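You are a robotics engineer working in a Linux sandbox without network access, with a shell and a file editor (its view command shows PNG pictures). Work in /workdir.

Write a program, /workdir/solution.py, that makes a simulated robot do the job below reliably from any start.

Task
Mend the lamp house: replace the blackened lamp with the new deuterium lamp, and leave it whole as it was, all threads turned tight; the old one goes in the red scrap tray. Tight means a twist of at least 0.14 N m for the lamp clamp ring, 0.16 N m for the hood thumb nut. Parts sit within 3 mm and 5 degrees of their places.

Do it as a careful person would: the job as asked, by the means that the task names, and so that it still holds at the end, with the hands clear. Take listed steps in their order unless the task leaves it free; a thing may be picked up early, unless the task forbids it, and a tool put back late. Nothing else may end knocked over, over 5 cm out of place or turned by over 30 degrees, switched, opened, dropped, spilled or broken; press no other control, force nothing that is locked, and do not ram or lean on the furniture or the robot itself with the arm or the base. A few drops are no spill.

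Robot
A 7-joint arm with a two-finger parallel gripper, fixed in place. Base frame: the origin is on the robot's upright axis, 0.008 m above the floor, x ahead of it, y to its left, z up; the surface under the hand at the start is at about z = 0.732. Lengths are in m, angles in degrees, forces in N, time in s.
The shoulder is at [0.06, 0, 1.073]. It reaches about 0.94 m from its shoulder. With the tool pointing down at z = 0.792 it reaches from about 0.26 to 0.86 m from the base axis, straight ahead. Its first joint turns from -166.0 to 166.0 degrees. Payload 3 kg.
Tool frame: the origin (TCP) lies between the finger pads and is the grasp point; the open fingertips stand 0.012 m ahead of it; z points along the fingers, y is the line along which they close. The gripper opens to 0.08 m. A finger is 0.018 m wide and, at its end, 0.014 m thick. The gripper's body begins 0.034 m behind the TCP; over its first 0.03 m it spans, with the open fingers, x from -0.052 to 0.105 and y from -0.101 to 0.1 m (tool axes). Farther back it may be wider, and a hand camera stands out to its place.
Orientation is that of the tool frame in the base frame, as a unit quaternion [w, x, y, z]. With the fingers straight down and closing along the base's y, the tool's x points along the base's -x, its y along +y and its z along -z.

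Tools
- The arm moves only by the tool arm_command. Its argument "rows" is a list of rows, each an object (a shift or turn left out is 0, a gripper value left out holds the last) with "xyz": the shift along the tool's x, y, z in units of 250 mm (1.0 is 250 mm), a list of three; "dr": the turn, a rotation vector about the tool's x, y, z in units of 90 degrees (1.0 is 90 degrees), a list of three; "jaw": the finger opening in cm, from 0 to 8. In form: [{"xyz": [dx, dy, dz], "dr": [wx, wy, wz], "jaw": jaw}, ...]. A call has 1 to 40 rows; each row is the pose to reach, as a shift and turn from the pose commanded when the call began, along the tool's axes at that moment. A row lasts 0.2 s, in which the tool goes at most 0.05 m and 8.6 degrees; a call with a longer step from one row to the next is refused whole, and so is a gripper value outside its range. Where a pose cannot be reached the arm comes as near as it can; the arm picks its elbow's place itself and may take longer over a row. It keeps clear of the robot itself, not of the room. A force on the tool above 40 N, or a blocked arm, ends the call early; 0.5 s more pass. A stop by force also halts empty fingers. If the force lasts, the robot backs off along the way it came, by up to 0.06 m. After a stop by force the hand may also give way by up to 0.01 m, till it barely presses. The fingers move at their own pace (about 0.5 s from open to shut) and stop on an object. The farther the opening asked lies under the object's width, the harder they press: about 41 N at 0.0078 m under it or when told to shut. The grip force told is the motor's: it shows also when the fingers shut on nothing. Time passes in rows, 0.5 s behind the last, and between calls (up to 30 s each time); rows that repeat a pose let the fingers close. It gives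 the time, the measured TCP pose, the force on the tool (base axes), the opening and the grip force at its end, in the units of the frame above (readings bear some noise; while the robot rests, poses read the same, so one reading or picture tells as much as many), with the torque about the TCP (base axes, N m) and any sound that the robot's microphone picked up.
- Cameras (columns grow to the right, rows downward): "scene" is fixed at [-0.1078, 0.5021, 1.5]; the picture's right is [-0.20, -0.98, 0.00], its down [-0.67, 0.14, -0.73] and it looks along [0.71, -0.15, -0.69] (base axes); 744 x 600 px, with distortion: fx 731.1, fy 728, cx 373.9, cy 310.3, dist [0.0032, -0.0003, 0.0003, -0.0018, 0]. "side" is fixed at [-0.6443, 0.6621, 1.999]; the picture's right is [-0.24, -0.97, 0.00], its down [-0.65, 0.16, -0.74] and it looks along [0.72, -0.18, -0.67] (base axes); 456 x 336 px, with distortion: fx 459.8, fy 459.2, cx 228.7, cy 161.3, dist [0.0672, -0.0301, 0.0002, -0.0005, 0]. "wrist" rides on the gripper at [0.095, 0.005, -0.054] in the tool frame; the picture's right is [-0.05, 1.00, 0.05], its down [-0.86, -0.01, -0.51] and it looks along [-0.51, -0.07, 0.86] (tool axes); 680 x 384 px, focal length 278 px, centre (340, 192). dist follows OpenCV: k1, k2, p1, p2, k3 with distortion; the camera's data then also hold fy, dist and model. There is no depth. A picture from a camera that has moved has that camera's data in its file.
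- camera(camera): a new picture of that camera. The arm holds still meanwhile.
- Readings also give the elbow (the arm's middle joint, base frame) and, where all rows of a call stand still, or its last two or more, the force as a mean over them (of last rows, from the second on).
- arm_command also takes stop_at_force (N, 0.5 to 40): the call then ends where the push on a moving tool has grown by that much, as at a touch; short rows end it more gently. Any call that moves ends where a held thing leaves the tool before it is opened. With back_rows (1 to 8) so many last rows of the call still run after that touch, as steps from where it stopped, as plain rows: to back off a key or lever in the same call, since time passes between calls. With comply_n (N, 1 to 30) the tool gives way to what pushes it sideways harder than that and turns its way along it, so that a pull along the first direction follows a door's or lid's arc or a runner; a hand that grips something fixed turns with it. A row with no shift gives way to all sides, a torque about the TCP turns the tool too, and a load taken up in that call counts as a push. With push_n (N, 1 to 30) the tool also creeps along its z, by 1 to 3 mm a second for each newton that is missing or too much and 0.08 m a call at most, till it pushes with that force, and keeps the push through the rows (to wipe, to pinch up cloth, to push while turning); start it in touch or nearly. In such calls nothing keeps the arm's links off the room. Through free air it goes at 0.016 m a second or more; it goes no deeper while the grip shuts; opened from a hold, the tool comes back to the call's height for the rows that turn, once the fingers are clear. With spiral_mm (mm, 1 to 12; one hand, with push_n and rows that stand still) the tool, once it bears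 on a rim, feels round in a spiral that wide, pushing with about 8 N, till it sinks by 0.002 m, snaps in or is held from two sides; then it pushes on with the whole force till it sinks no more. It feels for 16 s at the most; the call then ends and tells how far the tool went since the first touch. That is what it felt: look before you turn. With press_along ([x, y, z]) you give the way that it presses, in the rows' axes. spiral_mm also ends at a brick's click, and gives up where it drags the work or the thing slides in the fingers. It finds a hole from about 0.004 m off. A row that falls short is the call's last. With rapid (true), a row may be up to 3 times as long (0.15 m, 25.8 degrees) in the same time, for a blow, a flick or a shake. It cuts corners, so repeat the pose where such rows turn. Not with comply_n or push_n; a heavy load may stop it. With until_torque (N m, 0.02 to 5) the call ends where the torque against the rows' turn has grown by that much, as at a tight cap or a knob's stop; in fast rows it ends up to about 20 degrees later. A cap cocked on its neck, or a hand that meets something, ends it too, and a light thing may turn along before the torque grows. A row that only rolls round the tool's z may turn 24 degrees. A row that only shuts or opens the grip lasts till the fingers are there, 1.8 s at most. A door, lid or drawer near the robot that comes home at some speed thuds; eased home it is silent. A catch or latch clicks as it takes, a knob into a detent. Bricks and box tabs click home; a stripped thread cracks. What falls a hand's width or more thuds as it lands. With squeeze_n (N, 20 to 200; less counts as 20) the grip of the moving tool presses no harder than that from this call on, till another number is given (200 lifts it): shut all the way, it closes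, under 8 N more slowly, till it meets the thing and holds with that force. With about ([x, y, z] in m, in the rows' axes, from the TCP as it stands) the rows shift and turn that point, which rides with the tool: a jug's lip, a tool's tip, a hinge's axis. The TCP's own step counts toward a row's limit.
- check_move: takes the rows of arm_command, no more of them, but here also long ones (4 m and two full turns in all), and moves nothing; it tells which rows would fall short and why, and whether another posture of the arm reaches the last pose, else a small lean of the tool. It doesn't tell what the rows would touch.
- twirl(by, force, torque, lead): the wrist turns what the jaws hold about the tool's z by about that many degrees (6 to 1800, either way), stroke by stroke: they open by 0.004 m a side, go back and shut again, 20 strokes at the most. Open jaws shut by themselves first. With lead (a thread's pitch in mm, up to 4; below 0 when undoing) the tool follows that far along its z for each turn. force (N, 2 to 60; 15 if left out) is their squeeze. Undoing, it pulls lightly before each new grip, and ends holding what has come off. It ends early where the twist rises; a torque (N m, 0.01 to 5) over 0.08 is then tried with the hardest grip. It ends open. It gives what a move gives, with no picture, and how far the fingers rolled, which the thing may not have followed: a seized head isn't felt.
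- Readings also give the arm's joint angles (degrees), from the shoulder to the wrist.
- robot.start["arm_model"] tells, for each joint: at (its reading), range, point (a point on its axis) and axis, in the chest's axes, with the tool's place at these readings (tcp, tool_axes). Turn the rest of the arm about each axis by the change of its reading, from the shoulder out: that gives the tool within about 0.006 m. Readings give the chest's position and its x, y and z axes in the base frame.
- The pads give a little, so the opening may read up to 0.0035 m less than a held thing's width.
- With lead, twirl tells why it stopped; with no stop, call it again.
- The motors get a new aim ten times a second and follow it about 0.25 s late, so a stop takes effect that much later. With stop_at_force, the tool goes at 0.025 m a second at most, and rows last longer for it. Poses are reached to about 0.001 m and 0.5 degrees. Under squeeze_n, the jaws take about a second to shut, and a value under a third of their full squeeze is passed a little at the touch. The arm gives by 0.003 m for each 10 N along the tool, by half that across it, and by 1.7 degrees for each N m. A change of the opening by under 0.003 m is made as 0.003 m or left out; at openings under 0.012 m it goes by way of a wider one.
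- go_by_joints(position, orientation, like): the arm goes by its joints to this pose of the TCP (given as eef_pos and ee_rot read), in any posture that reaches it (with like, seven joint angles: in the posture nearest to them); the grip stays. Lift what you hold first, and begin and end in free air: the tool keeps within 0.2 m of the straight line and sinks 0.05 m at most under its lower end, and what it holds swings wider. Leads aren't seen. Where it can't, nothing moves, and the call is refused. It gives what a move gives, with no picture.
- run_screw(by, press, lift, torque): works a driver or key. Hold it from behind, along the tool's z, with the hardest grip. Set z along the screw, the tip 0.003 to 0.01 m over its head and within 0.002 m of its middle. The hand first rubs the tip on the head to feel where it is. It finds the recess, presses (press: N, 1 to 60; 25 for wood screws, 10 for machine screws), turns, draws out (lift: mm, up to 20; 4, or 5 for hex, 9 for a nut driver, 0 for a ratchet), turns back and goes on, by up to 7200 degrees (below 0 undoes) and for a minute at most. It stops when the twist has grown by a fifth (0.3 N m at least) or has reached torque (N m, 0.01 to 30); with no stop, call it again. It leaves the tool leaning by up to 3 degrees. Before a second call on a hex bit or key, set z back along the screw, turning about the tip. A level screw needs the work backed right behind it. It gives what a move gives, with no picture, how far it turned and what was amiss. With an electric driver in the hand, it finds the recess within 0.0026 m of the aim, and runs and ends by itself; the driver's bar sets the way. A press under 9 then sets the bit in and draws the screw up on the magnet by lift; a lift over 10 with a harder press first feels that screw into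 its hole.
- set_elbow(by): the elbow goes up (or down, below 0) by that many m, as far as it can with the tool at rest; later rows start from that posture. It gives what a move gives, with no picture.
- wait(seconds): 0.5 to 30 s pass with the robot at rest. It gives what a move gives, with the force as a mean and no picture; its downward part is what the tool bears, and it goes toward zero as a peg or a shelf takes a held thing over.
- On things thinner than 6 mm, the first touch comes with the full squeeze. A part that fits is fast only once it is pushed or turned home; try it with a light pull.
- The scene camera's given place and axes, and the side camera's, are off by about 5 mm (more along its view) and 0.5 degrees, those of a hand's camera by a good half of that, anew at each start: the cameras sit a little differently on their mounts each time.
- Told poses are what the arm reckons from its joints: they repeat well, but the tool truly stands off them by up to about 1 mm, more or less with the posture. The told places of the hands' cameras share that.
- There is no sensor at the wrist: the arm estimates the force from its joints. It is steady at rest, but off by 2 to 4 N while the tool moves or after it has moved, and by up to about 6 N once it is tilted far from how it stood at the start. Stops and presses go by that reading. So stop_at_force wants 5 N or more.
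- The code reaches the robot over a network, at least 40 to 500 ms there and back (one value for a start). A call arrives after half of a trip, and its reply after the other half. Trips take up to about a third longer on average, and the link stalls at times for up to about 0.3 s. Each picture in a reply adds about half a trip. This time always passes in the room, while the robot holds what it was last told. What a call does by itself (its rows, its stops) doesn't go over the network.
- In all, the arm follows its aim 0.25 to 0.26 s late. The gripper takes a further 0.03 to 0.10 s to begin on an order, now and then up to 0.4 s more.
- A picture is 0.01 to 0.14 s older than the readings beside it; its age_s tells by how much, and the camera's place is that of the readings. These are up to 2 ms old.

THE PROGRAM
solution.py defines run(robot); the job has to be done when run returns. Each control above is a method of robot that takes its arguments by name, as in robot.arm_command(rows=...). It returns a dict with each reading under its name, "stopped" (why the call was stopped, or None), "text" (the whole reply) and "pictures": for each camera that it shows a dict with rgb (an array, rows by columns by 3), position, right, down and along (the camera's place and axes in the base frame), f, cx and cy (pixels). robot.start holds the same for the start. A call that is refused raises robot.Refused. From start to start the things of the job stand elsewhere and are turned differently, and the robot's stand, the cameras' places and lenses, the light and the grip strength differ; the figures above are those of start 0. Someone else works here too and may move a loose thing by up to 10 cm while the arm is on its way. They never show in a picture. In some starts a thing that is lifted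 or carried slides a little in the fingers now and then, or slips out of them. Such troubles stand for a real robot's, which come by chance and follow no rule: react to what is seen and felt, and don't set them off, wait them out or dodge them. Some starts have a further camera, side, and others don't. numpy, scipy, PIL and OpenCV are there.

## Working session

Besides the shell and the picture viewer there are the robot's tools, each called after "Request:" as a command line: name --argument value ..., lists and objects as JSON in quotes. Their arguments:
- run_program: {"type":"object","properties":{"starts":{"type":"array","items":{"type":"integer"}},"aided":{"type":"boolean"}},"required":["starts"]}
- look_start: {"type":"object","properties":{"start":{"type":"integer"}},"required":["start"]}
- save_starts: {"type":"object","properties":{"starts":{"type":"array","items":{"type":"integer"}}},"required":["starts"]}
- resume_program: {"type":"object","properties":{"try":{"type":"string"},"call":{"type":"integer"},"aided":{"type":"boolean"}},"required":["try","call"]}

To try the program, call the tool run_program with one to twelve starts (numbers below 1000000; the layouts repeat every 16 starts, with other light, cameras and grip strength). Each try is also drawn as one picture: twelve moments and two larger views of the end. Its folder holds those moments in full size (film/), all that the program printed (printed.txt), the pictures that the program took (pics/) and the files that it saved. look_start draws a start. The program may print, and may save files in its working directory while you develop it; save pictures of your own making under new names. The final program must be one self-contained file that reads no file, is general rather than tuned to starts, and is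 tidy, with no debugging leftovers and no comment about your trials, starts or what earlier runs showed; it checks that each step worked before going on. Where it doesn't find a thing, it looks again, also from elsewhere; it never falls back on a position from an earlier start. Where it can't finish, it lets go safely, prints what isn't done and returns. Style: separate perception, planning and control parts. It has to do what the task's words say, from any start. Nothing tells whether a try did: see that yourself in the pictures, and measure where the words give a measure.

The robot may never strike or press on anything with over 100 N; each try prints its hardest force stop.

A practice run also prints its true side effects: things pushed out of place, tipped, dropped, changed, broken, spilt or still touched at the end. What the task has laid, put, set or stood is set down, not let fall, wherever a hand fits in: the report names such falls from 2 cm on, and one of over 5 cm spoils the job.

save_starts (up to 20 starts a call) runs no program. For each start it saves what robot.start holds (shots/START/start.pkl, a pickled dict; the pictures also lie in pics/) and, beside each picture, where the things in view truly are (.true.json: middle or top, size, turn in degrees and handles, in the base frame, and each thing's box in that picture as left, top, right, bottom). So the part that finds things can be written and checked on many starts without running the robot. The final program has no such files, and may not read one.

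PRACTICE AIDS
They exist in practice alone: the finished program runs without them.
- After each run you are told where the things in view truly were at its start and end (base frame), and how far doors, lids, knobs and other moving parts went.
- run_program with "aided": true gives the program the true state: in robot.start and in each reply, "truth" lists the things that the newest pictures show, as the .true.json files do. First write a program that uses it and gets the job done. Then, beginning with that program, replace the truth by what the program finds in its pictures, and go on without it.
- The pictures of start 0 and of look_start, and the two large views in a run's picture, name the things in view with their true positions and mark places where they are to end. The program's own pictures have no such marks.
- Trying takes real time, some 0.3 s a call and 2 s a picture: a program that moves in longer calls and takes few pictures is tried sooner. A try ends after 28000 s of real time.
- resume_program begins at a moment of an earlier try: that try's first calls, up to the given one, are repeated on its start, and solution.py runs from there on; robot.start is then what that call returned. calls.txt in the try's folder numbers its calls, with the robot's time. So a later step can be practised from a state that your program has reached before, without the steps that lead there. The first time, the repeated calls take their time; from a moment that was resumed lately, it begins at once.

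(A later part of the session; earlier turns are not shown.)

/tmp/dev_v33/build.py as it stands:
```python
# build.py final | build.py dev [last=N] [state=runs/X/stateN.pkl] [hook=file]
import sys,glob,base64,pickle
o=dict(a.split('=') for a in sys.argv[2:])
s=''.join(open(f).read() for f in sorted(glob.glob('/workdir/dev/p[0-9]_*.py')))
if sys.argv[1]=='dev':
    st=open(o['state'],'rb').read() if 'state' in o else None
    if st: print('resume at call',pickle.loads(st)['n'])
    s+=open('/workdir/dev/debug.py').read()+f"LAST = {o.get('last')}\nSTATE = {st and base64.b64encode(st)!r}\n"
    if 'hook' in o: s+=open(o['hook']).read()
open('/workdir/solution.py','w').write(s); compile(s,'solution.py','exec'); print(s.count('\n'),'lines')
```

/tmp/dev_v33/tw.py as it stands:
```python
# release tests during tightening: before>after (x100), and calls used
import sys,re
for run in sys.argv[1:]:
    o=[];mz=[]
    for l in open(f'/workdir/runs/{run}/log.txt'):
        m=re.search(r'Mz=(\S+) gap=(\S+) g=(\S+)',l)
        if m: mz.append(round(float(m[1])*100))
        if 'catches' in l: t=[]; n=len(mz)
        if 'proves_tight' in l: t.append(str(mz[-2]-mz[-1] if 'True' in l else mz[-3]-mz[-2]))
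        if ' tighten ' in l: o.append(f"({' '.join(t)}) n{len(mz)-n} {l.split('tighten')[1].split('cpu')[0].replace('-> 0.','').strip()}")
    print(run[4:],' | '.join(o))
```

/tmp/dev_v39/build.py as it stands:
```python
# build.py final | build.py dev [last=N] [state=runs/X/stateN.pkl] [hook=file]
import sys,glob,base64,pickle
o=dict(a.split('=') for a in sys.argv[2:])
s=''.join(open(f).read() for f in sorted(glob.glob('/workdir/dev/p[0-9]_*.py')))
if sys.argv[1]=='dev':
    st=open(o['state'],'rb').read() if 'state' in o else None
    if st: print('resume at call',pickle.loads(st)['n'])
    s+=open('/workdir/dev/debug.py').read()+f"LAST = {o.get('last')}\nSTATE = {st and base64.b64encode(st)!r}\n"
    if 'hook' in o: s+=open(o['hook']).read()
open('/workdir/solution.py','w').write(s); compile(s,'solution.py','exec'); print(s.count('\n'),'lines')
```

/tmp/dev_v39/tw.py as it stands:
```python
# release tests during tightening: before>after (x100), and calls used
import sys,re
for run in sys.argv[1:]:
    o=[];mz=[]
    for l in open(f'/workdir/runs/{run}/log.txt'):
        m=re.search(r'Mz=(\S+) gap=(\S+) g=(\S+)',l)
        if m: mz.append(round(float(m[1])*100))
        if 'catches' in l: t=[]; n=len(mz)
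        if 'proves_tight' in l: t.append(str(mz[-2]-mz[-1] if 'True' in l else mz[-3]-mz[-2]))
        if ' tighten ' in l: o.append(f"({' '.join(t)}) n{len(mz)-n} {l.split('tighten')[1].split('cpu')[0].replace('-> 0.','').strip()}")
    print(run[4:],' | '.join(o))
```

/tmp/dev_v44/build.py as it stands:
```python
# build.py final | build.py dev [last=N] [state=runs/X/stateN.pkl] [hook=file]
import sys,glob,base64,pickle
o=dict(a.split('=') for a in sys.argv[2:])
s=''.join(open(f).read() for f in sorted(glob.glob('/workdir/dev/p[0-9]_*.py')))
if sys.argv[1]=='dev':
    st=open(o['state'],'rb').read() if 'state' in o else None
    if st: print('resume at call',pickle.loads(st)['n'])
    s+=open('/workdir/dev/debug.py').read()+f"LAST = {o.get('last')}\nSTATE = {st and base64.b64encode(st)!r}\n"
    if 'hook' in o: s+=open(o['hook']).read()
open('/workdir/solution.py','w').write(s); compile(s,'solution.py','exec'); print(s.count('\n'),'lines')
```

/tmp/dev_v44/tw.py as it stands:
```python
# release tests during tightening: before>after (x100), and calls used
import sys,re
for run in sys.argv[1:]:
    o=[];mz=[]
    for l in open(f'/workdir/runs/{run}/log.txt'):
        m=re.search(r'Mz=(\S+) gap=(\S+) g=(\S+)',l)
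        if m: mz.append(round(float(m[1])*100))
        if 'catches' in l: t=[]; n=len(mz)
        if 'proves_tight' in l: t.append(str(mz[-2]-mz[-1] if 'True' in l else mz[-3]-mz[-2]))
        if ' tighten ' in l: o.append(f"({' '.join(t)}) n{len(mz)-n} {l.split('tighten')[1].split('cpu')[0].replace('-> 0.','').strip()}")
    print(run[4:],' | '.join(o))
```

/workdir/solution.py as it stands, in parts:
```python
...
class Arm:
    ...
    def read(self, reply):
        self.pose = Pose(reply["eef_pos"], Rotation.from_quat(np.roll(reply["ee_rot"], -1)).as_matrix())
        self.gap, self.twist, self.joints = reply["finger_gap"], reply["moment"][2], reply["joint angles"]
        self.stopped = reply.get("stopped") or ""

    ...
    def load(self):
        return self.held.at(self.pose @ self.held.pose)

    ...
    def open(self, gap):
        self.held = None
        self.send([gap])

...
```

Request:
run_program --starts '[664,665,666,667,668,669,670,671,674,675,678,679]' --aided true

```text
start 664: the program ran to its end; ended at 1138 s after 466 calls; force stops 0; side effects: none; picture: runs/045_start664/film.png
truly, at the start (base frame, m): new deuterium lamp middle [0.254, 0.662, 0.775], turned -86.0 degrees; lamp hood middle [0.429, 0.582, 0.822], turned -53.0 degrees; hood thumb nut middle [0.396, 0.625, 0.863], turned 136.0 degrees; hood thumb nut middle [0.461, 0.539, 0.864], turned 104.0 degrees; red scrap tray top [0.69, 0.466, 0.746], turned -27.0 degrees
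truly, at the end (base frame, m): new deuterium lamp middle [0.428, 0.583, 0.81], turned -52.0 degrees; lamp hood middle [0.428, 0.583, 0.822], turned -53.0 degrees; hood thumb nut middle [0.396, 0.626, 0.862], turned 41.0 degrees; hood thumb nut middle [0.46, 0.54, 0.862], turned 66.0 degrees; blackened lamp middle [0.69, 0.465, 0.778], turned -77.0 degrees; red scrap tray top [0.691, 0.466, 0.746], turned -27.0 degrees; lamp house base middle [0.43, 0.58, 0.801], turned -53.0 degrees
-1@0/0s 0@1/3s 1@28/69s 2@66/164s 3@97/241s 4@113/277s 5@130/314s 6@221/486s 7@239/522s 8@260/562s 9@348/768s 10@368/810s 11@388/854s 12@423/989s 13@459/1125s The lamp house is mended.

start 665: the program ran to its end; ended at 1148 s after 490 calls; force stops 0; side effects: none; picture: runs/045_start665/film.png
truly, at the start (base frame, m): new deuterium lamp middle [0.223, 0.829, 0.782], turned 177.0 degrees; lamp hood middle [0.385, 0.557, 0.829], turned -13.0 degrees; hood thumb nut middle [0.333, 0.569, 0.87], turned 114.0 degrees; hood thumb nut middle [0.438, 0.544, 0.871], turned 148.0 degrees; red scrap tray top [0.67, 0.466, 0.753], turned -18.0 degrees
truly, at the end (base frame, m): new deuterium lamp middle [0.385, 0.557, 0.818], turned 167.0 degrees; lamp hood middle [0.386, 0.557, 0.829], turned -13.0 degrees; hood thumb nut middle [0.332, 0.57, 0.87], turned 37.0 degrees; hood thumb nut middle [0.437, 0.545, 0.87], turned -37.0 degrees; blackened lamp middle [0.669, 0.466, 0.785], turned -38.0 degrees; red scrap tray top [0.67, 0.466, 0.753], turned -18.0 degrees; lamp house base middle [0.388, 0.556, 0.808], turned -13.0 degrees
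-1@1/1s 0@2/5s 1@29/64s 2@73/174s 3@110/265s 4@126/300s 5@142/332s 6@233/494s 7@251/528s 8@286/593s 9@356/750s 10@376/787s 11@396/828s 12@443/988s 13@483/1137s The lamp house is mended.

start 666: the program ran to its end; ended at 1247 s after 566 calls; force stops 0; side effects: none; picture: runs/045_start666/film.png
truly, at the start (base frame, m): new deuterium lamp middle [0.306, 0.635, 0.766], turned 18.0 degrees; lamp hood middle [0.523, 0.504, 0.811], turned -65.0 degrees; hood thumb nut middle [0.502, 0.551, 0.85], turned -65.0 degrees; hood thumb nut middle [0.545, 0.457, 0.85], turned -65.0 degrees; red scrap tray top [0.749, 0.276, 0.739], turned -43.0 degrees
truly, at the end (base frame, m): new deuterium lamp middle [0.522, 0.504, 0.8], turned 115.0 degrees; lamp hood middle [0.522, 0.505, 0.811], turned -65.0 degrees; hood thumb nut middle [0.5, 0.551, 0.85], turned -153.0 degrees; hood thumb nut middle [0.544, 0.458, 0.85], turned 117.0 degrees; blackened lamp middle [0.749, 0.277, 0.77], turned -93.0 degrees; red scrap tray top [0.75, 0.276, 0.739], turned -43.0 degrees; lamp house base middle [0.524, 0.502, 0.792], turned -65.0 degrees; lamp holder middle [0.384, 0.655, 0.746], turned -52.0 degrees
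-1@0/0s 0@1/3s 1@35/78s 2@75/179s 3@115/281s 4@131/315s 5@147/349s 6@253/527s 7@273/564s 8@329/674s 9@425/861s 10@444/900s 11@464/943s 12@519/1095s 13@559/1234s The lamp house is mended.

start 667: the program ran to its end; ended at 1264 s after 536 calls; force stops 0; side effects: none; picture: runs/045_start667/film.png
truly, at the start (base frame, m): new deuterium lamp middle [0.167, 0.722, 0.767], turned 177.0 degrees; lamp hood middle [0.354, 0.66, 0.813], turned -52.0 degrees; hood thumb nut middle [0.322, 0.701, 0.854], turned -81.0 degrees; hood thumb nut middle [0.386, 0.619, 0.852], turned -52.0 degrees; red scrap tray top [0.622, 0.569, 0.739], turned -36.0 degrees
truly, at the end (base frame, m): new deuterium lamp middle [0.353, 0.659, 0.801], turned 127.0 degrees; lamp hood middle [0.353, 0.659, 0.813], turned -52.0 degrees; hood thumb nut middle [0.322, 0.7, 0.852], turned -61.0 degrees; hood thumb nut middle [0.385, 0.617, 0.852], turned 79.0 degrees; blackened lamp middle [0.621, 0.571, 0.77], turned -57.0 degrees; red scrap tray top [0.622, 0.57, 0.739], turned -36.0 degrees; lamp house base middle [0.355, 0.656, 0.792], turned -53.0 degrees
-1@0/0s 0@0/0s 1@29/65s 2@64/148s 3@104/249s 4@120/284s 5@136/317s 6@269/560s 7@289/599s 8@308/635s 9@407/866s 10@426/905s 11@446/947s 12@484/1085s 13@529/1252s The lamp house is mended.

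start 668: the program ran to its end; ended at 1059 s after 506 calls; force stops 0; side effects: none; picture: runs/045_start668/film.png
truly, at the start (base frame, m): new deuterium lamp middle [0.181, 0.715, 0.775], turned -85.0 degrees; lamp hood middle [0.421, 0.588, 0.822], turned -38.0 degrees; hood thumb nut middle [0.379, 0.62, 0.861], turned -38.0 degrees; hood thumb nut middle [0.463, 0.556, 0.863], turned -127.0 degrees; red scrap tray top [0.646, 0.421, 0.747], turned -53.0 degrees; lamp house base middle [0.424, 0.586, 0.801], turned -38.0 degrees
truly, at the end (base frame, m): new deuterium lamp middle [0.422, 0.587, 0.81], turned -38.0 degrees; lamp hood middle [0.422, 0.587, 0.822], turned -37.0 degrees; hood thumb nut middle [0.379, 0.619, 0.861], turned -60.0 degrees; hood thumb nut middle [0.463, 0.555, 0.861], turned 14.0 degrees; blackened lamp middle [0.646, 0.421, 0.779], turned -63.0 degrees; red scrap tray top [0.647, 0.421, 0.747], turned -53.0 degrees; lamp house base middle [0.424, 0.585, 0.801], turned -37.0 degrees
-1@0/0s 0@0/0s 1@29/61s 2@69/156s 3@100/225s 4@117/259s 5@133/289s 6@242/458s 7@260/490s 8@281/526s 9@375/707s 10@394/743s 11@415/784s 12@456/916s 13@499/1047s The lamp house is mended.

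start 669: the program ran to its end; ended at 1143 s after 537 calls; force stops 0; side effects: none; picture: runs/045_start669/film.png
truly, at the start (base frame, m): new deuterium lamp middle [0.449, 0.613, 0.762], turned -117.0 degrees; lamp hood middle [0.556, 0.482, 0.808], turned -33.0 degrees; hood thumb nut middle [0.512, 0.511, 0.85], turned -3.0 degrees; hood thumb nut middle [0.6, 0.453, 0.849], turned 65.0 degrees; red scrap tray top [0.789, 0.284, 0.734], turned -51.0 degrees; lamp holder middle [0.404, 0.694, 0.742], turned -36.0 degrees
truly, at the end (base frame, m): new deuterium lamp middle [0.557, 0.482, 0.797], turned 146.0 degrees; lamp hood middle [0.557, 0.482, 0.808], turned -33.0 degrees; hood thumb nut middle [0.512, 0.511, 0.848], turned 138.0 degrees; hood thumb nut middle [0.6, 0.453, 0.848], turned -18.0 degrees; blackened lamp middle [0.788, 0.285, 0.766], turned -51.0 degrees; red scrap tray top [0.789, 0.284, 0.734], turned -51.0 degrees; lamp house base middle [0.559, 0.48, 0.788], turned -33.0 degrees
-1@0/0s 0@0/0s 1@28/60s 2@65/144s 3@105/236s 4@122/268s 5@138/297s 6@263/492s 7@281/522s 8@302/556s 9@397/750s 10@417/786s 11@437/822s 12@490/986s 13@530/1132s The lamp house is mended.

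start 670: the program ran to its end; ended at 1010 s after 504 calls; force stops 0; side effects: none; picture: runs/045_start670/film.png
truly, at the start (base frame, m): new deuterium lamp middle [0.498, 0.585, 0.761], turned -76.0 degrees; lamp hood middle [0.571, 0.355, 0.806], turned -40.0 degrees; hood thumb nut middle [0.532, 0.388, 0.845], turned -32.0 degrees; hood thumb nut middle [0.61, 0.322, 0.845], turned -87.0 degrees; red scrap tray top [0.741, 0.186, 0.735], turned -41.0 degrees; lamp house base middle [0.574, 0.353, 0.787], turned -40.0 degrees
truly, at the end (base frame, m): new deuterium lamp middle [0.57, 0.355, 0.795], turned -40.0 degrees; lamp hood middle [0.569, 0.355, 0.806], turned -40.0 degrees; hood thumb nut middle [0.531, 0.387, 0.845], turned -13.0 degrees; hood thumb nut middle [0.609, 0.322, 0.845], turned -45.0 degrees; blackened lamp middle [0.742, 0.185, 0.765], turned -61.0 degrees; red scrap tray top [0.742, 0.187, 0.735], turned -41.0 degrees; lamp house base middle [0.573, 0.352, 0.787], turned -40.0 degrees; red scrap tray middle [0.742, 0.187, 0.745], turned -41.0 degrees
-1@0/0s 0@0/0s 1@28/56s 2@63/132s 3@97/208s 4@113/239s 5@131/270s 6@240/431s 7@260/464s 8@283/500s 9@380/669s 10@399/703s 11@419/740s 12@462/874s 13@497/1000s The lamp house is mended.

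start 671: the program ran to its end; ended at 1114 s after 555 calls; force stops 0; side effects: none; picture: runs/045_start671/film.png
truly, at the start (base frame, m): new deuterium lamp middle [0.262, 0.775, 0.769], turned -75.0 degrees; lamp hood middle [0.408, 0.655, 0.814], turned -37.0 degrees; hood thumb nut middle [0.368, 0.685, 0.853], turned 78.0 degrees; hood thumb nut middle [0.449, 0.624, 0.852], turned 66.0 degrees; red scrap tray top [0.672, 0.567, 0.743], turned -50.0 degrees
truly, at the end (base frame, m): new deuterium lamp middle [0.408, 0.654, 0.803], turned -38.0 degrees; lamp hood middle [0.408, 0.654, 0.814], turned -37.0 degrees; hood thumb nut middle [0.367, 0.684, 0.852], turned -79.0 degrees; hood thumb nut middle [0.448, 0.623, 0.852], turned 51.0 degrees; blackened lamp middle [0.671, 0.568, 0.773], turned -20.0 degrees; red scrap tray top [0.672, 0.567, 0.743], turned -50.0 degrees; lamp house base middle [0.41, 0.652, 0.794], turned -37.0 degrees
-1@0/0s 0@0/0s 1@28/55s 2@62/132s 3@99/218s 4@116/250s 5@132/280s 6@250/472s 7@268/504s 8@289/538s 9@380/718s 10@399/752s 11@419/790s 12@464/926s 13@548/1103s The lamp house is mended.

start 674: the program ran to its end; ended at 1277 s after 537 calls; force stops 0; side effects: none; picture: runs/045_start674/film.png
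truly, at the start (base frame, m): new deuterium lamp middle [0.39, 0.463, 0.748], turned 123.0 degrees; lamp hood middle [0.607, 0.44, 0.812], turned -39.0 degrees; hood thumb nut middle [0.565, 0.474, 0.852], turned -39.0 degrees; hood thumb nut middle [0.649, 0.407, 0.852], turned -39.0 degrees; red scrap tray top [0.838, 0.281, 0.736], turned -49.0 degrees; lamp house base middle [0.61, 0.438, 0.791], turned -39.0 degrees
truly, at the end (base frame, m): new deuterium lamp middle [0.606, 0.439, 0.801], turned 142.0 degrees; lamp hood middle [0.606, 0.439, 0.812], turned -39.0 degrees; hood thumb nut middle [0.564, 0.474, 0.852], turned -124.0 degrees; hood thumb nut middle [0.647, 0.405, 0.852], turned -55.0 degrees; blackened lamp middle [0.837, 0.283, 0.769], turned -29.0 degrees; red scrap tray top [0.839, 0.281, 0.736], turned -49.0 degrees; lamp house base middle [0.608, 0.437, 0.791], turned -39.0 degrees; lamp holder middle [0.452, 0.548, 0.744], turned -36.0 degrees
-1@0/0s 0@0/0s 1@29/66s 2@72/176s 3@115/287s 4@131/322s 5@147/356s 6@253/550s 7@271/585s 8@326/695s 9@408/880s 10@428/920s 11@449/964s 12@488/1113s 13@530/1265s The lamp house is mended.

start 675: the program ran to its end; ended at 1298 s after 549 calls; force stops 0; side effects: none; picture: runs/045_start675/film.png
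truly, at the start (base frame, m): new deuterium lamp middle [0.072, 0.542, 0.761], turned 99.0 degrees; lamp hood middle [0.102, 0.62, 0.806], turned -7.0 degrees; hood thumb nut middle [0.051, 0.626, 0.844], turned -7.0 degrees; hood thumb nut middle [0.152, 0.613, 0.846], turned -83.0 degrees; red scrap tray top [0.401, 0.652, 0.735], turned 14.0 degrees; lamp holder middle [-0.145, 0.662, 0.742], turned 36.0 degrees; lamp house base middle [0.105, 0.619, 0.787], turned -7.0 degrees
truly, at the end (base frame, m): new deuterium lamp middle [0.104, 0.619, 0.795], turned 171.0 degrees; lamp hood middle [0.104, 0.619, 0.806], turned -8.0 degrees; hood thumb nut middle [0.053, 0.626, 0.844], turned -112.0 degrees; hood thumb nut middle [0.154, 0.612, 0.844], turned -22.0 degrees; blackened lamp middle [0.4, 0.654, 0.765], turned -27.0 degrees; red scrap tray top [0.401, 0.653, 0.735], turned 14.0 degrees; lamp house base middle [0.107, 0.618, 0.787], turned -8.0 degrees; lamp holder middle [-0.145, 0.662, 0.742], turned 36.0 degrees
-1@0/0s 0@1/4s 1@29/72s 2@72/181s 3@106/270s 4@122/307s 5@140/345s 6@270/582s 7@288/619s 8@307/657s 9@416/900s 10@436/943s 11@458/991s 12@503/1142s 13@541/1283s The lamp house is mended.

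start 678: the program ran to its end; ended at 1286 s after 539 calls; force stops 0; side effects: none; picture: runs/045_start678/film.png
truly, at the start (base frame, m): new deuterium lamp middle [0.433, 0.47, 0.771], turned 1.0 degrees; lamp hood middle [0.604, 0.336, 0.816], turned -36.0 degrees; hood thumb nut middle [0.563, 0.367, 0.855], turned 76.0 degrees; hood thumb nut middle [0.646, 0.306, 0.856], turned -73.0 degrees; red scrap tray top [0.805, 0.165, 0.743], turned -63.0 degrees
truly, at the end (base frame, m): new deuterium lamp middle [0.603, 0.336, 0.805], turned -37.0 degrees; lamp hood middle [0.603, 0.336, 0.816], turned -36.0 degrees; hood thumb nut middle [0.561, 0.366, 0.855], turned 65.0 degrees; hood thumb nut middle [0.644, 0.305, 0.855], turned -148.0 degrees; blackened lamp middle [0.803, 0.166, 0.774], turned -53.0 degrees; red scrap tray top [0.805, 0.165, 0.743], turned -63.0 degrees; lamp house base middle [0.606, 0.333, 0.796], turned -37.0 degrees
-1@0/0s 0@0/0s 1@29/66s Trouble: the left nut slipped out of the fingers.
2@88/205s 3@123/293s 4@140/332s 5@156/368s 6@259/569s 7@277/606s 8@296/646s 9@374/836s 10@393/877s 11@413/922s 12@492/1126s 13@532/1273s The lamp house is mended.

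start 679: the program ran to its end; ended at 1330 s after 533 calls; force stops 0; side effects: none; picture: runs/045_start679/film.png
truly, at the start (base frame, m): new deuterium lamp middle [0.456, 0.809, 0.775], turned 72.0 degrees; lamp hood middle [0.495, 0.569, 0.82], turned -39.0 degrees; hood thumb nut middle [0.455, 0.602, 0.858], turned -39.0 degrees; hood thumb nut middle [0.534, 0.537, 0.858], turned -39.0 degrees; red scrap tray top [0.748, 0.396, 0.748], turned -31.0 degrees; lamp house base middle [0.497, 0.567, 0.8], turned -39.0 degrees; lamp holder middle [0.348, 0.718, 0.756], turned -77.0 degrees
truly, at the end (base frame, m): new deuterium lamp middle [0.494, 0.569, 0.809], turned -38.0 degrees; lamp hood middle [0.495, 0.569, 0.82], turned -39.0 degrees; hood thumb nut middle [0.455, 0.601, 0.858], turned -122.0 degrees; hood thumb nut middle [0.534, 0.536, 0.858], turned 154.0 degrees; blackened lamp middle [0.745, 0.397, 0.779], turned -61.0 degrees; red scrap tray top [0.748, 0.396, 0.748], turned -31.0 degrees; lamp house base middle [0.497, 0.567, 0.8], turned -39.0 degrees
-1@0/0s 0@0/0s 1@28/65s 2@71/180s 3@114/297s 4@130/334s 5@146/370s 6@261/582s 7@281/622s 8@317/704s 9@401/901s 10@420/942s 11@441/989s 12@479/1148s 13@526/1316s The lamp house is mended.
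```

```bash
cd /workdir; python3 dev/tw.py $(cd runs; ls -d 045_*) 2>&1 | cut -c1-160; python3 dev/build.py final; rm -rf /tmp/dev_v46; cp -r dev /tmp/dev_v46; awk 'length>120' solution.py; grep -c -i "truth\|pickle\|debug\|HOOK" solution.py
```

```text
start664 (66) n54 7847 | (37) n14 8537 | (43) n15 8536
start665 (59) n50 7925 | (38) n26 8603 | (39) n19 8603
start666 (79) n75 7760 | (67) n35 8420 | (35) n19 8419
start667 (49) n79 7755 | (40) n16 8436 | (29) n16 8436
start668 (37 61) n74 7845 | (27 48) n20 8529 | (30) n23 8532
start669 (25 50) n75 7717 | (19 41) n32 8389 | (29) n20 8389
start670 (59) n76 7714 | (46) n22 8374 | (27) n14 8375
start671 (47) n71 7786 | (39) n24 8436 | (2 1 4 1 2 3 27) n63 8439
start674 (31) n61 7749 | (40) n18 8432 | (26 49) n21 8433
start675 (61) n89 7701 | (30) n24 8367 | (30) n17 8367
start678 (34) n58 7804 | (4 0 -1 1 1 0 36) n58 8455 | (41) n19 8455
start679 (34) n64 7846 | (59) n18 8493 | (36) n26 8494
2128 lines
0
```

```bash
cd /workdir && wc -l solution.py && python3 -c "import ast;ast.parse(open('solution.py').read());print('ok')" && grep -nE "open\(|pickle|truth|imwrite|\.save\(|np\.load|start [0-9]|debug|DEBUG" solution.py | head -20; md5sum solution.py; cp solution.py /tmp/solution_final_v46.py; sed -n 1,80p solution.py
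```

```text
2128 solution.py
ok
1642:    def open(self, gap):
1864:        self.arm.open(0.04)
1956:        arm.open(opening_for(thing, tool))
2003:            self.arm.open(min(0.08, self.arm.gap + 0.013))
2006:        self.arm.open(0.08)
67116a588e7a8f117aea20afc015499d  solution.py
"""Replace the blackened lamp of the lamp house with the new one.

The house is taken apart (thumb nuts, hood, heat shield, clamp ring), the lamps
are changed, and it is put together again in the order of its leaflet.

  perception  fits edge models of the parts to the pictures
  planning    chooses grasps, parking places and paths that are clear
  control     turns poses into rows for the arm, and works the threads
  job         the steps, each of them checked before the next

Lengths are in m and angles in degrees.
"""
import copy
import itertools
from collections import Counter, namedtuple
from functools import cached_property, lru_cache, partial

import cv2
import numpy as np
from scipy.spatial.transform import Rotation


class Mishap(Exception):
    """A step went wrong in a way that another attempt may mend, up to `times` times."""

    times = 4


class Slip(Mishap):
    """The part that was held has left the fingers."""

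    times = 15

    def __init__(self, part):
        super().__init__(f"the {part.name} slipped out of the fingers")
        self.part = part


class Moved(Mishap):
    """The lamp house has to be found anew."""


# =============================================================================
# Geometry
# =============================================================================

UP = np.array([0.0, 0.0, 1.0])


def turn(axis, degrees):
    return Rotation.from_euler(axis, degrees, degrees=True).as_matrix()


def from_rotvec(degrees):
    return Rotation.from_rotvec(degrees, degrees=True).as_matrix()


def to_rotvec(matrix):
    return Rotation.from_matrix(matrix).as_rotvec(degrees=True)


def wrap(angle, period=360.0):
    return (angle + period / 2) % period - period / 2


def heading(vector):
    return float(np.degrees(np.arctan2(vector[1], vector[0])))


def length(vector):
    return float(np.linalg.norm(vector))


def unit(vector):
    return vector / length(vector)


def at_height(point, z):
    return np.array([point[0], point[1], z])
```

Request:
run_program --starts '[8000,8001,8002,8003,8004,8005,8006,8007,8008,8009,8010,8011]' --aided false

```text
start 8000: the program ran to its end; ended at 1304 s after 573 calls; force stops 0; side effects: none; picture: runs/046_start8000/film.png
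truly, at the start (base frame, m): new deuterium lamp middle [0.363, 0.523, 0.763], turned -155.0 degrees; lamp hood middle [0.561, 0.398, 0.81], turned -44.0 degrees; hood thumb nut middle [0.523, 0.434, 0.851], turned 19.0 degrees; hood thumb nut middle [0.599, 0.362, 0.85], turned 131.0 degrees; red scrap tray top [0.753, 0.228, 0.736], turned -58.0 degrees; lamp house base middle [0.564, 0.396, 0.789], turned -44.0 degrees; red scrap tray middle [0.753, 0.228, 0.747], turned -58.0 degrees
truly, at the end (base frame, m): new deuterium lamp middle [0.561, 0.397, 0.798], turned 139.0 degrees; lamp hood middle [0.562, 0.397, 0.81], turned -44.0 degrees; hood thumb nut middle [0.524, 0.434, 0.849], turned -180.0 degrees; hood thumb nut middle [0.599, 0.361, 0.849], turned 42.0 degrees; blackened lamp middle [0.754, 0.227, 0.767], turned -68.0 degrees; red scrap tray top [0.754, 0.229, 0.736], turned -58.0 degrees; lamp house base middle [0.564, 0.395, 0.789], turned -44.0 degrees
Trouble: the left nut has slid in the fingers.
The lamp house is mended.

start 8001: the program ran to its end; ended at 1243 s after 539 calls; force stops 0; side effects: none; picture: runs/046_start8001/film.png
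truly, at the start (base frame, m): new deuterium lamp middle [0.365, 0.611, 0.772], turned 130.0 degrees; lamp hood middle [0.573, 0.519, 0.818], turned -52.0 degrees; hood thumb nut middle [0.541, 0.561, 0.858], turned -52.0 degrees; hood thumb nut middle [0.605, 0.477, 0.858], turned 43.0 degrees; red scrap tray top [0.777, 0.349, 0.744], turned -54.0 degrees; lamp house base middle [0.575, 0.516, 0.798], turned -52.0 degrees; lamp holder middle [0.443, 0.662, 0.752], turned -49.0 degrees
truly, at the end (base frame, m): new deuterium lamp middle [0.574, 0.522, 0.807], turned 116.0 degrees; lamp hood middle [0.574, 0.522, 0.818], turned -53.0 degrees; hood thumb nut middle [0.542, 0.563, 0.858], turned -146.0 degrees; hood thumb nut middle [0.606, 0.479, 0.858], turned -58.0 degrees; blackened lamp middle [0.779, 0.35, 0.776], turned -76.0 degrees; red scrap tray top [0.778, 0.349, 0.744], turned -54.0 degrees; lamp house base middle [0.576, 0.518, 0.798], turned -53.0 degrees
The lamp house is mended.

start 8002: the program ran to its end; ended at 1369 s after 592 calls; force stops 0; side effects: none; picture: runs/046_start8002/film.png
truly, at the start (base frame, m): new deuterium lamp middle [0.39, 0.463, 0.748], turned 123.0 degrees; lamp hood middle [0.607, 0.44, 0.812], turned -39.0 degrees; hood thumb nut middle [0.565, 0.474, 0.852], turned -39.0 degrees; hood thumb nut middle [0.649, 0.407, 0.852], turned -39.0 degrees; red scrap tray top [0.838, 0.281, 0.736], turned -49.0 degrees; lamp holder middle [0.452, 0.548, 0.744], turned -36.0 degrees; lamp house base middle [0.61, 0.438, 0.791], turned -39.0 degrees
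truly, at the end (base frame, m): new deuterium lamp middle [0.607, 0.439, 0.801], turned 141.0 degrees; lamp hood middle [0.607, 0.44, 0.812], turned -39.0 degrees; hood thumb nut middle [0.565, 0.474, 0.852], turned -117.0 degrees; hood thumb nut middle [0.649, 0.406, 0.852], turned -52.0 degrees; blackened lamp middle [0.839, 0.281, 0.769], turned -29.0 degrees; red scrap tray top [0.838, 0.281, 0.736], turned -49.0 degrees; lamp house base middle [0.61, 0.437, 0.791], turned -39.0 degrees; lamp holder middle [0.452, 0.548, 0.744], turned -36.0 degrees
The lamp house is mended.

start 8003: the program ran to its end; ended at 1188 s after 555 calls; force stops 0; side effects: none; picture: runs/046_start8003/film.png
truly, at the start (base frame, m): new deuterium lamp middle [0.073, 0.542, 0.761], turned 99.0 degrees; lamp hood middle [0.102, 0.62, 0.806], turned -7.0 degrees; hood thumb nut middle [0.052, 0.626, 0.844], turned -7.0 degrees; hood thumb nut middle [0.153, 0.613, 0.846], turned -83.0 degrees; red scrap tray top [0.401, 0.652, 0.735], turned 14.0 degrees; lamp house base middle [0.105, 0.619, 0.787], turned -7.0 degrees; lamp holder middle [-0.144, 0.662, 0.742], turned 36.0 degrees
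truly, at the end (base frame, m): new deuterium lamp middle [0.103, 0.62, 0.795], turned 173.0 degrees; lamp hood middle [0.103, 0.62, 0.806], turned -6.0 degrees; hood thumb nut middle [0.052, 0.625, 0.844], turned -113.0 degrees; hood thumb nut middle [0.153, 0.614, 0.844], turned -6.0 degrees; blackened lamp middle [0.402, 0.653, 0.765], turned -27.0 degrees; red scrap tray top [0.401, 0.653, 0.735], turned 14.0 degrees; lamp house base middle [0.106, 0.619, 0.787], turned -7.0 degrees; lamp holder middle [-0.144, 0.662, 0.742], turned 36.0 degrees
The lamp house is mended.

start 8004: the program ran to its end; ended at 1256 s after 551 calls; force stops 0; side effects: none; picture: runs/046_start8004/film.png
truly, at the start (base frame, m): new deuterium lamp middle [0.322, 0.537, 0.765], turned -101.0 degrees; lamp hood middle [0.393, 0.609, 0.811], turned -30.0 degrees; hood thumb nut middle [0.348, 0.635, 0.851], turned 142.0 degrees; hood thumb nut middle [0.438, 0.583, 0.85], turned -30.0 degrees; red scrap tray top [0.645, 0.459, 0.738], turned -40.0 degrees; lamp house base middle [0.396, 0.608, 0.791], turned -30.0 degrees; red scrap tray middle [0.645, 0.459, 0.748], turned -40.0 degrees
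truly, at the end (base frame, m): new deuterium lamp middle [0.392, 0.61, 0.8], turned 151.0 degrees; lamp hood middle [0.392, 0.61, 0.811], turned -30.0 degrees; hood thumb nut middle [0.347, 0.637, 0.85], turned -157.0 degrees; hood thumb nut middle [0.437, 0.584, 0.85], turned -58.0 degrees; blackened lamp middle [0.645, 0.46, 0.769], turned -50.0 degrees; red scrap tray top [0.645, 0.459, 0.738], turned -40.0 degrees; lamp house base middle [0.395, 0.609, 0.791], turned -30.0 degrees
The lamp house is mended.

start 8005: the program ran to its end; ended at 981 s after 480 calls; force stops 0; side effects: none; picture: runs/046_start8005/film.png
truly, at the start (base frame, m): new deuterium lamp middle [0.533, 0.424, 0.778], turned -82.0 degrees; lamp hood middle [0.628, 0.097, 0.824], turned -74.0 degrees; hood thumb nut middle [0.614, 0.148, 0.864], turned -74.0 degrees; hood thumb nut middle [0.642, 0.047, 0.865], turned 50.0 degrees; red scrap tray top [0.744, -0.223, 0.75], turned -92.0 degrees; lamp house base middle [0.629, 0.094, 0.804], turned -74.0 degrees; lamp holder middle [0.599, 0.33, 0.758], turned -29.0 degrees
truly, at the end (base frame, m): new deuterium lamp middle [0.628, 0.095, 0.813], turned -75.0 degrees; lamp hood middle [0.628, 0.095, 0.824], turned -74.0 degrees; hood thumb nut middle [0.613, 0.147, 0.864], turned -158.0 degrees; hood thumb nut middle [0.642, 0.045, 0.864], turned 77.0 degrees; blackened lamp middle [0.743, -0.223, 0.782], turned -103.0 degrees; red scrap tray top [0.744, -0.223, 0.75], turned -92.0 degrees; lamp house base middle [0.629, 0.093, 0.804], turned -74.0 degrees; lamp holder middle [0.599, 0.33, 0.758], turned -29.0 degrees; leaflet middle [0.816, 0.245, 0.876], turned -85.0 degrees
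The lamp house is mended.

start 8006: the program ran to its end; ended at 1110 s after 517 calls; force stops 0; side effects: none; picture: runs/046_start8006/film.png
truly, at the start (base frame, m): new deuterium lamp middle [0.433, 0.47, 0.771], turned 1.0 degrees; lamp hood middle [0.604, 0.336, 0.816], turned -36.0 degrees; hood thumb nut middle [0.562, 0.367, 0.855], turned 76.0 degrees; hood thumb nut middle [0.646, 0.306, 0.856], turned -73.0 degrees; red scrap tray top [0.805, 0.166, 0.743], turned -63.0 degrees; lamp house base middle [0.607, 0.334, 0.796], turned -36.0 degrees
truly, at the end (base frame, m): new deuterium lamp middle [0.604, 0.337, 0.805], turned -36.0 degrees; lamp hood middle [0.605, 0.336, 0.816], turned -36.0 degrees; hood thumb nut middle [0.562, 0.366, 0.855], turned 25.0 degrees; hood thumb nut middle [0.646, 0.306, 0.855], turned -156.0 degrees; blackened lamp middle [0.804, 0.165, 0.774], turned -53.0 degrees; red scrap tray top [0.805, 0.166, 0.743], turned -63.0 degrees; lamp house base middle [0.607, 0.334, 0.796], turned -36.0 degrees
The lamp house is mended.

start 8007: the program ran to its end; ended at 1401 s after 601 calls; force stops 0; side effects: none; picture: runs/046_start8007/film.png
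truly, at the start (base frame, m): new deuterium lamp middle [0.456, 0.809, 0.775], turned 72.0 degrees; lamp hood middle [0.495, 0.569, 0.82], turned -39.0 degrees; hood thumb nut middle [0.455, 0.602, 0.858], turned -39.0 degrees; hood thumb nut middle [0.534, 0.537, 0.858], turned -39.0 degrees; red scrap tray top [0.748, 0.396, 0.748], turned -31.0 degrees; lamp house base middle [0.497, 0.567, 0.8], turned -39.0 degrees
truly, at the end (base frame, m): new deuterium lamp middle [0.494, 0.566, 0.809], turned -39.0 degrees; lamp hood middle [0.494, 0.566, 0.82], turned -39.0 degrees; hood thumb nut middle [0.454, 0.598, 0.858], turned -19.0 degrees; hood thumb nut middle [0.533, 0.534, 0.858], turned 172.0 degrees; blackened lamp middle [0.746, 0.396, 0.779], turned -101.0 degrees; red scrap tray top [0.748, 0.396, 0.748], turned -31.0 degrees; lamp house base middle [0.496, 0.564, 0.8], turned -39.0 degrees
Trouble: the left nut slipped out of the fingers.
The lamp house is mended.

start 8008: the program ran to its end; ended at 1050 s after 481 calls; force stops 0; side effects: none; picture: runs/046_start8008/film.png
truly, at the start (base frame, m): new deuterium lamp middle [0.254, 0.662, 0.775], turned -86.0 degrees; lamp hood middle [0.429, 0.582, 0.822], turned -53.0 degrees; hood thumb nut middle [0.396, 0.625, 0.863], turned 136.0 degrees; hood thumb nut middle [0.461, 0.539, 0.864], turned 104.0 degrees; red scrap tray top [0.69, 0.466, 0.746], turned -27.0 degrees; lamp house base middle [0.431, 0.579, 0.801], turned -53.0 degrees; red scrap tray middle [0.69, 0.466, 0.757], turned -27.0 degrees
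truly, at the end (base frame, m): new deuterium lamp middle [0.429, 0.58, 0.81], turned -53.0 degrees; lamp hood middle [0.429, 0.58, 0.822], turned -53.0 degrees; hood thumb nut middle [0.396, 0.623, 0.862], turned 21.0 degrees; hood thumb nut middle [0.46, 0.537, 0.862], turned 59.0 degrees; blackened lamp middle [0.691, 0.467, 0.778], turned -77.0 degrees; red scrap tray top [0.69, 0.466, 0.746], turned -27.0 degrees; lamp house base middle [0.43, 0.577, 0.801], turned -53.0 degrees
Trouble: the left nut slipped out of the fingers.
The lamp house is mended.

start 8009: the program ran to its end; ended at 1354 s after 522 calls; force stops 0; side effects: none; picture: runs/046_start8009/film.png
truly, at the start (base frame, m): new deuterium lamp middle [0.224, 0.829, 0.782], turned 177.0 degrees; lamp hood middle [0.385, 0.557, 0.829], turned -13.0 degrees; hood thumb nut middle [0.333, 0.569, 0.87], turned 114.0 degrees; hood thumb nut middle [0.438, 0.544, 0.871], turned 148.0 degrees; red scrap tray top [0.67, 0.466, 0.753], turned -18.0 degrees; lamp house base middle [0.389, 0.556, 0.808], turned -13.0 degrees
truly, at the end (base frame, m): new deuterium lamp middle [0.386, 0.555, 0.818], turned 165.0 degrees; lamp hood middle [0.386, 0.556, 0.829], turned -14.0 degrees; hood thumb nut middle [0.333, 0.569, 0.87], turned 62.0 degrees; hood thumb nut middle [0.438, 0.543, 0.87], turned -39.0 degrees; blackened lamp middle [0.67, 0.465, 0.785], turned -36.0 degrees; red scrap tray top [0.67, 0.466, 0.753], turned -18.0 degrees; lamp house base middle [0.389, 0.555, 0.808], turned -14.0 degrees
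The lamp house is mended.

start 8010: the program ran to its end; ended at 1065 s after 490 calls; force stops 0; side effects: none; picture: runs/046_start8010/film.png
truly, at the start (base frame, m): new deuterium lamp middle [0.306, 0.635, 0.766], turned 18.0 degrees; lamp hood middle [0.523, 0.504, 0.811], turned -65.0 degrees; hood thumb nut middle [0.502, 0.551, 0.85], turned -65.0 degrees; hood thumb nut middle [0.545, 0.457, 0.85], turned -65.0 degrees; red scrap tray top [0.749, 0.276, 0.739], turned -43.0 degrees
truly, at the end (base frame, m): new deuterium lamp middle [0.523, 0.505, 0.8], turned 115.0 degrees; lamp hood middle [0.523, 0.505, 0.811], turned -66.0 degrees; hood thumb nut middle [0.502, 0.552, 0.85], turned -159.0 degrees; hood thumb nut middle [0.544, 0.458, 0.85], turned 121.0 degrees; blackened lamp middle [0.75, 0.277, 0.77], turned -93.0 degrees; red scrap tray top [0.749, 0.276, 0.739], turned -43.0 degrees; lamp house base middle [0.524, 0.502, 0.792], turned -66.0 degrees; lamp holder middle [0.384, 0.655, 0.746], turned -52.0 degrees
The lamp house is mended.

start 8011: the program ran to its end; ended at 1246 s after 549 calls; force stops 0; side effects: none; picture: runs/046_start8011/film.png
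truly, at the start (base frame, m): new deuterium lamp middle [0.167, 0.722, 0.767], turned 177.0 degrees; lamp hood middle [0.354, 0.66, 0.813], turned -52.0 degrees; hood thumb nut middle [0.322, 0.701, 0.854], turned -81.0 degrees; hood thumb nut middle [0.386, 0.619, 0.852], turned -52.0 degrees; red scrap tray top [0.622, 0.569, 0.739], turned -36.0 degrees
truly, at the end (base frame, m): new deuterium lamp middle [0.355, 0.66, 0.801], turned -53.0 degrees; lamp hood middle [0.354, 0.66, 0.813], turned -52.0 degrees; hood thumb nut middle [0.322, 0.701, 0.852], turned -32.0 degrees; hood thumb nut middle [0.386, 0.618, 0.852], turned 71.0 degrees; blackened lamp middle [0.621, 0.57, 0.77], turned -72.0 degrees; red scrap tray top [0.622, 0.57, 0.739], turned -36.0 degrees; lamp house base middle [0.356, 0.657, 0.792], turned -53.0 degrees
The lamp house is mended.
```

```bash
cd /workdir && md5sum solution.py && for s in 8000 8001 8007 8008; do echo "== $s"; cat runs/046_start$s/printed.txt; ls runs/046_start$s; ls runs/046_start$s/pics | wc -l; done; grep -nE "^(class|def) |^    def " solution.py | sed -n 1,260p
```

```text
67116a588e7a8f117aea20afc015499d  solution.py
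== 8000
Trouble: the left nut has slid in the fingers.
The lamp house is mended.
calls.txt
film
film.png
pics
printed.txt
solution.py
162
== 8001
The lamp house is mended.
calls.txt
film
film.png
pics
printed.txt
solution.py
140
== 8007
Trouble: the left nut slipped out of the fingers.
The lamp house is mended.
calls.txt
film
film.png
pics
printed.txt
solution.py
182
== 8008
Trouble: the left nut slipped out of the fingers.
The lamp house is mended.
calls.txt
film
film.png
pics
printed.txt
solution.py
154
23:class Mishap(Exception):
29:class Slip(Mishap):
34:    def __init__(self, part):
39:class Moved(Mishap):
50:def turn(axis, degrees):
54:def from_rotvec(degrees):
58:def to_rotvec(matrix):
62:def wrap(angle, period=360.0):
66:def heading(vector):
70:def length(vector):
74:def unit(vector):
78:def at_height(point, z):
82:def angle_between(a, b):
86:def swing(a, b):
91:class Pose:
94:    def __init__(self, p=(0.0, 0.0, 0.0), R=np.eye(3)):
98:    def __matmul__(self, other):
101:    def inverse(self):
104:    def apply(self, points):
107:    def local(self, points):
110:    def shifted(self, by):
114:    def yaw(self):
118:    def tilt(self):
122:def turn_between(a, b):
126:def is_near(a, b, distance, angle):
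130:def part_way(start, goal, share):
134:def spread(low, high, spacing):
140:def circle(centre, a, b, spacing):
146:def slab(start, way, low, high):
153:class Box:
156:    def __init__(self, half_x, half_y, z0, z1, weight=1.0, x=0.0, y=0.0, opaque=True):
161:    def edges(self, eye, spacing):
168:    def blocks(self, points, eye, grow):
172:    def distance(self, points):
176:    def surface(self, spacing):
183:class Cylinder:
186:    def __init__(self, radius, z0, z1, weight=1.0, x=0.0, dome=0.0, opaque=True):
191:    def edges(self, eye, spacing):
210:    def blocks(self, points, eye, grow):
218:    def distance(self, points):
223:    def surface(self, spacing):
232:class Hole:
235:    def __init__(self, radius, centre, normal=UP, weight=1.0):
239:    def edges(self, eye, spacing):
245:class Shape:
253:    def __init__(self, solids, holes=(), period=0, rests=(), colour=None, spacing=0.003, grain=0.005):
262:    def edges(self, eye):
268:    def blocks(self, points, eye, grow):
275:    def distance(self, points):
279:class Thing:
282:    def __init__(self, name, shape, pose, scale=1.0):
285:    def at(self, pose):
290:    def resting(self, R, place):
295:    def postures(self, place, step=15):
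302:    def settled(self, level):
313:    def turned_like(self, other):
318:    def nominal(self, points):
322:    def height(self):
326:    def radius(self):
330:    def middle(self):
334:    def cloud(self):
338:    def bottom(self):
342:    def top(self):
345:    def blocks(self, points, eye, grow):
348:    def distance(self, points):
351:    def outline(self, eye):
427:def hand_shape(gap_mm):
437:def hand_at(tool, gap):
441:def fingers_at(tool, gap):
465:class View:
470:    def __init__(self, picture):
482:    def mount(self, error):
487:    def project(self, points):
499:    def on_plane(self, pixels, z):
506:    def shows(self, pixels, border=3):
509:    def pixel_size(self, point):
513:    def sample(image, pixels):
518:    def smooth(self):
522:    def hsv(self):
525:    def coloured(self, colour):
530:    def dark(self):
537:    def tensor(self):
546:    def sharp(self):
552:    def slopes(tensor, nx, ny):
559:    def profiles(self, edges, offsets):
563:    def responses(self, reach):
572:    def edges(self, thing, others=None):
592:    def cover(self, things, grow=3):
603:    def lines(self, things, grow=2):
612:def grown(image, pixels):
616:def match(view, thing, others):
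628:def nearest_edges(view, edges, reach):
644:def fit(views, things, freedoms, others=(), reaches=(5, 4, 3, 2, 2), axes=np.eye(3), scale=0.0, mount=None):
695:def best_fit(views, guesses, freedom, others, **options):
705:def lattice(half, step):
711:def scan(view, thing, half, reach, hidden=None, others=None):
727:def search(view, thing, places, cell, hidden=None, count=8):
744:def leaning(views, thing, others):
753:def outreach(point):
757:def busy_places(view, mask, level, height, cell):
767:def patches(view, mask, thing, level):
775:def clutter(view, thing, hidden):
781:def size_doubt(thing):
786:def facing(view, thing, others):
791:    def best(yaws):
801:def right_way_round(views, thing, others):
811:def is_other_lamp(view, thing):
824:class Sight:
827:    def __init__(self, robot, arm):
837:    def picture(self, camera="wrist"):
847:    def note(self, thing):
851:    def lose(self, thing):
855:    def update(self, thing, found):
861:    def others(self, thing):
866:    def seated(self, name):
871:    def in_house(self, thing):
878:    def is_square(self, part):
883:    def in_tray(self, thing):
886:    def is_hidden(self, view, thing):
890:    def is_aside(self, thing):
896:    def find_house(self, view):
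910:    def find_leaflet(self, view):
923:    def sight_house(self, view):
930:    def measure_house(self, views):
950:    def measure_parts(self, views, level, hood_top):
966:    def align_scene(self, view):
974:    def take_stock(self, overview, views):
987:    def map_table(self, views):
999:    def finds(self, view, thing, near=None, on=None):
1020:    def on_table(view, place):
1025:    def track(self, view, thing):
1034:    def refresh(self, view):
1046:    def check(self, view, name):
1060:    def on_seat(self, views, name):
1066:    def follow_house(self, view, afar=False):
1097:    def guesses(self, view, thing):
1106:    def identify(self, views, guess):
1123:    def learn_grip(self, view):
1131:    def follow_grip(self, view):
1172:def best_first(rated):
1177:def azimuth(point):
1181:def tool_pose(point, spin, tilt=0.0):
1186:def spin_for(point, closing):
1191:def spin_of(tool):
1195:def tilt_of(tool):
1199:def lean_of(held):
1205:def to_polar(tool):
1209:def from_polar(bearing, out, z, spin, tilt):
1213:def posture(bearing, shoulder, elbow):
1220:def knuckle(tool):
1227:def wrist_allows(tool):
1238:def slack(tool):
1243:def in_reach(tool, spare):
1249:def drawn_in(tool):
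1254:def way_out(tool):
1259:def width_of(thing, tool):
1266:def opening_for(thing, tool):
1270:def gripped(thing, tool):
1278:def is_fit_to_place(held):
1285:class Planner:
1291:    def __init__(self, sight, arm):
1295:    def clearance(self, tool, gap, held=None, dip=0.0, margins=MARGINS):
1311:    def lifted(self, tool, gap, most, margins=MARGINS):
1321:    def hover(self, tool, gap, held=None, least=0.02):
1329:    def waypoint(self, bearing, out, z, spin, tilt):
1342:    def route(self, goal):
1356:    def effort(self, tool):
1361:    def elbow_room(self, tool, gap, thing):
1368:    def leeway(self, part):
1383:    def closings(self, thing):
1392:    def grasps(self, thing):
1411:    def pinch(self, thing):
1423:    def grasp(self, thing, target=None):
1441:    def can_put(self, tool, held):
1444:    def placing(self, held, target):
1456:    def spots(self, radius, berth=0.08):
1475:    def parking(self, held):
1494:    def viewpoint(self, point, height, spin):
1499:    def beside(self, tool):
1504:    def close_ups(self, thing):
1516:    def lookouts(self, near):
1532:def between(start, goal, step, angle=8.0):
1538:class Arm:
1541:    def __init__(self, robot):
1547:    def read(self, reply):
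1553:    def load(self):
1557:    def spin_range(self):
1562:    def send(self, steps, **options):
1582:    def aim_at_stop(self, goal, spin):
1588:    def take_posture(self, joints, tool):
1598:    def raise_elbow(self):
1603:    def follow(self, path):
1617:    def ease(self, goal, step=3 * CREEP, force=TOUCH, expected=None):
1630:    def land(self, goal, depth=0.012):
1636:    def move(self, goal):
1639:    def shift(self, by):
1642:    def open(self, gap):
1646:    def shut(self, squeeze):
1650:class Strokes:
1653:    def __init__(self, arm, part, leeway):
1659:    def climb(self, degrees):
1662:    def pose(self, spin, turned=0.0):
1666:    def arc(self, end, step, follow=False):
1672:    def centre(self):
1679:    def regrip(self, spin):
1684:    def turn_to(self, spin, step, **options):
1694:    def comes_off(self):
1700:    def undo(self):
1711:    def catches(self):
1723:    def proves_tight(self):
1738:    def tighten(self):
1767:class Job:
1768:    def __init__(self, robot):
1774:    def steps(self):
1783:    def run(self):
1790:    def attempt(self, step):
1813:    def travel(self, goal):
1816:    def rise(self):
1822:    def look_from(self, tool):
1826:    def pictures_round(self, near):
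1831:    def get_ready(self):
1839:    def stand_clear(self):
1843:    def survey(self):
1859:    def feel_heights(self):
1868:    def feel(self, point, spin, doubt):
1879:    def find_house_again(self):
1884:    def find_lost(self):
1888:    def look_for(self, thing):
1899:    def inspect(self, guess):
1903:    def is_still_there(self, thing):
1911:    def locate(self, name, viewpoint):
1919:    def hover_over(self, name, tool):
1936:    def approach(self, name, choose):
1950:    def take_hold(self, name, target):
1964:    def pick(self, name, target=None):
1977:    def lift(self):
1985:    def fetch(self, name, target):
1996:    def carry_to(self, name, target):
2000:    def withdraw(self):
2008:    def let_go(self, thing):
2013:    def park(self):
2035:    def free_hand(self):
2044:    def entry(self, name):
2049:    def landings(self, name, play):
2063:    def set_in(self, name):
2067:    def screw_on(self, name):
2082:    def take_off(self, name):
2088:    def tray_floor(self):
2091:    def scrap(self):
2103:    def put_on(self, name):
2117:    def check(self):
2127:def run(robot):
```

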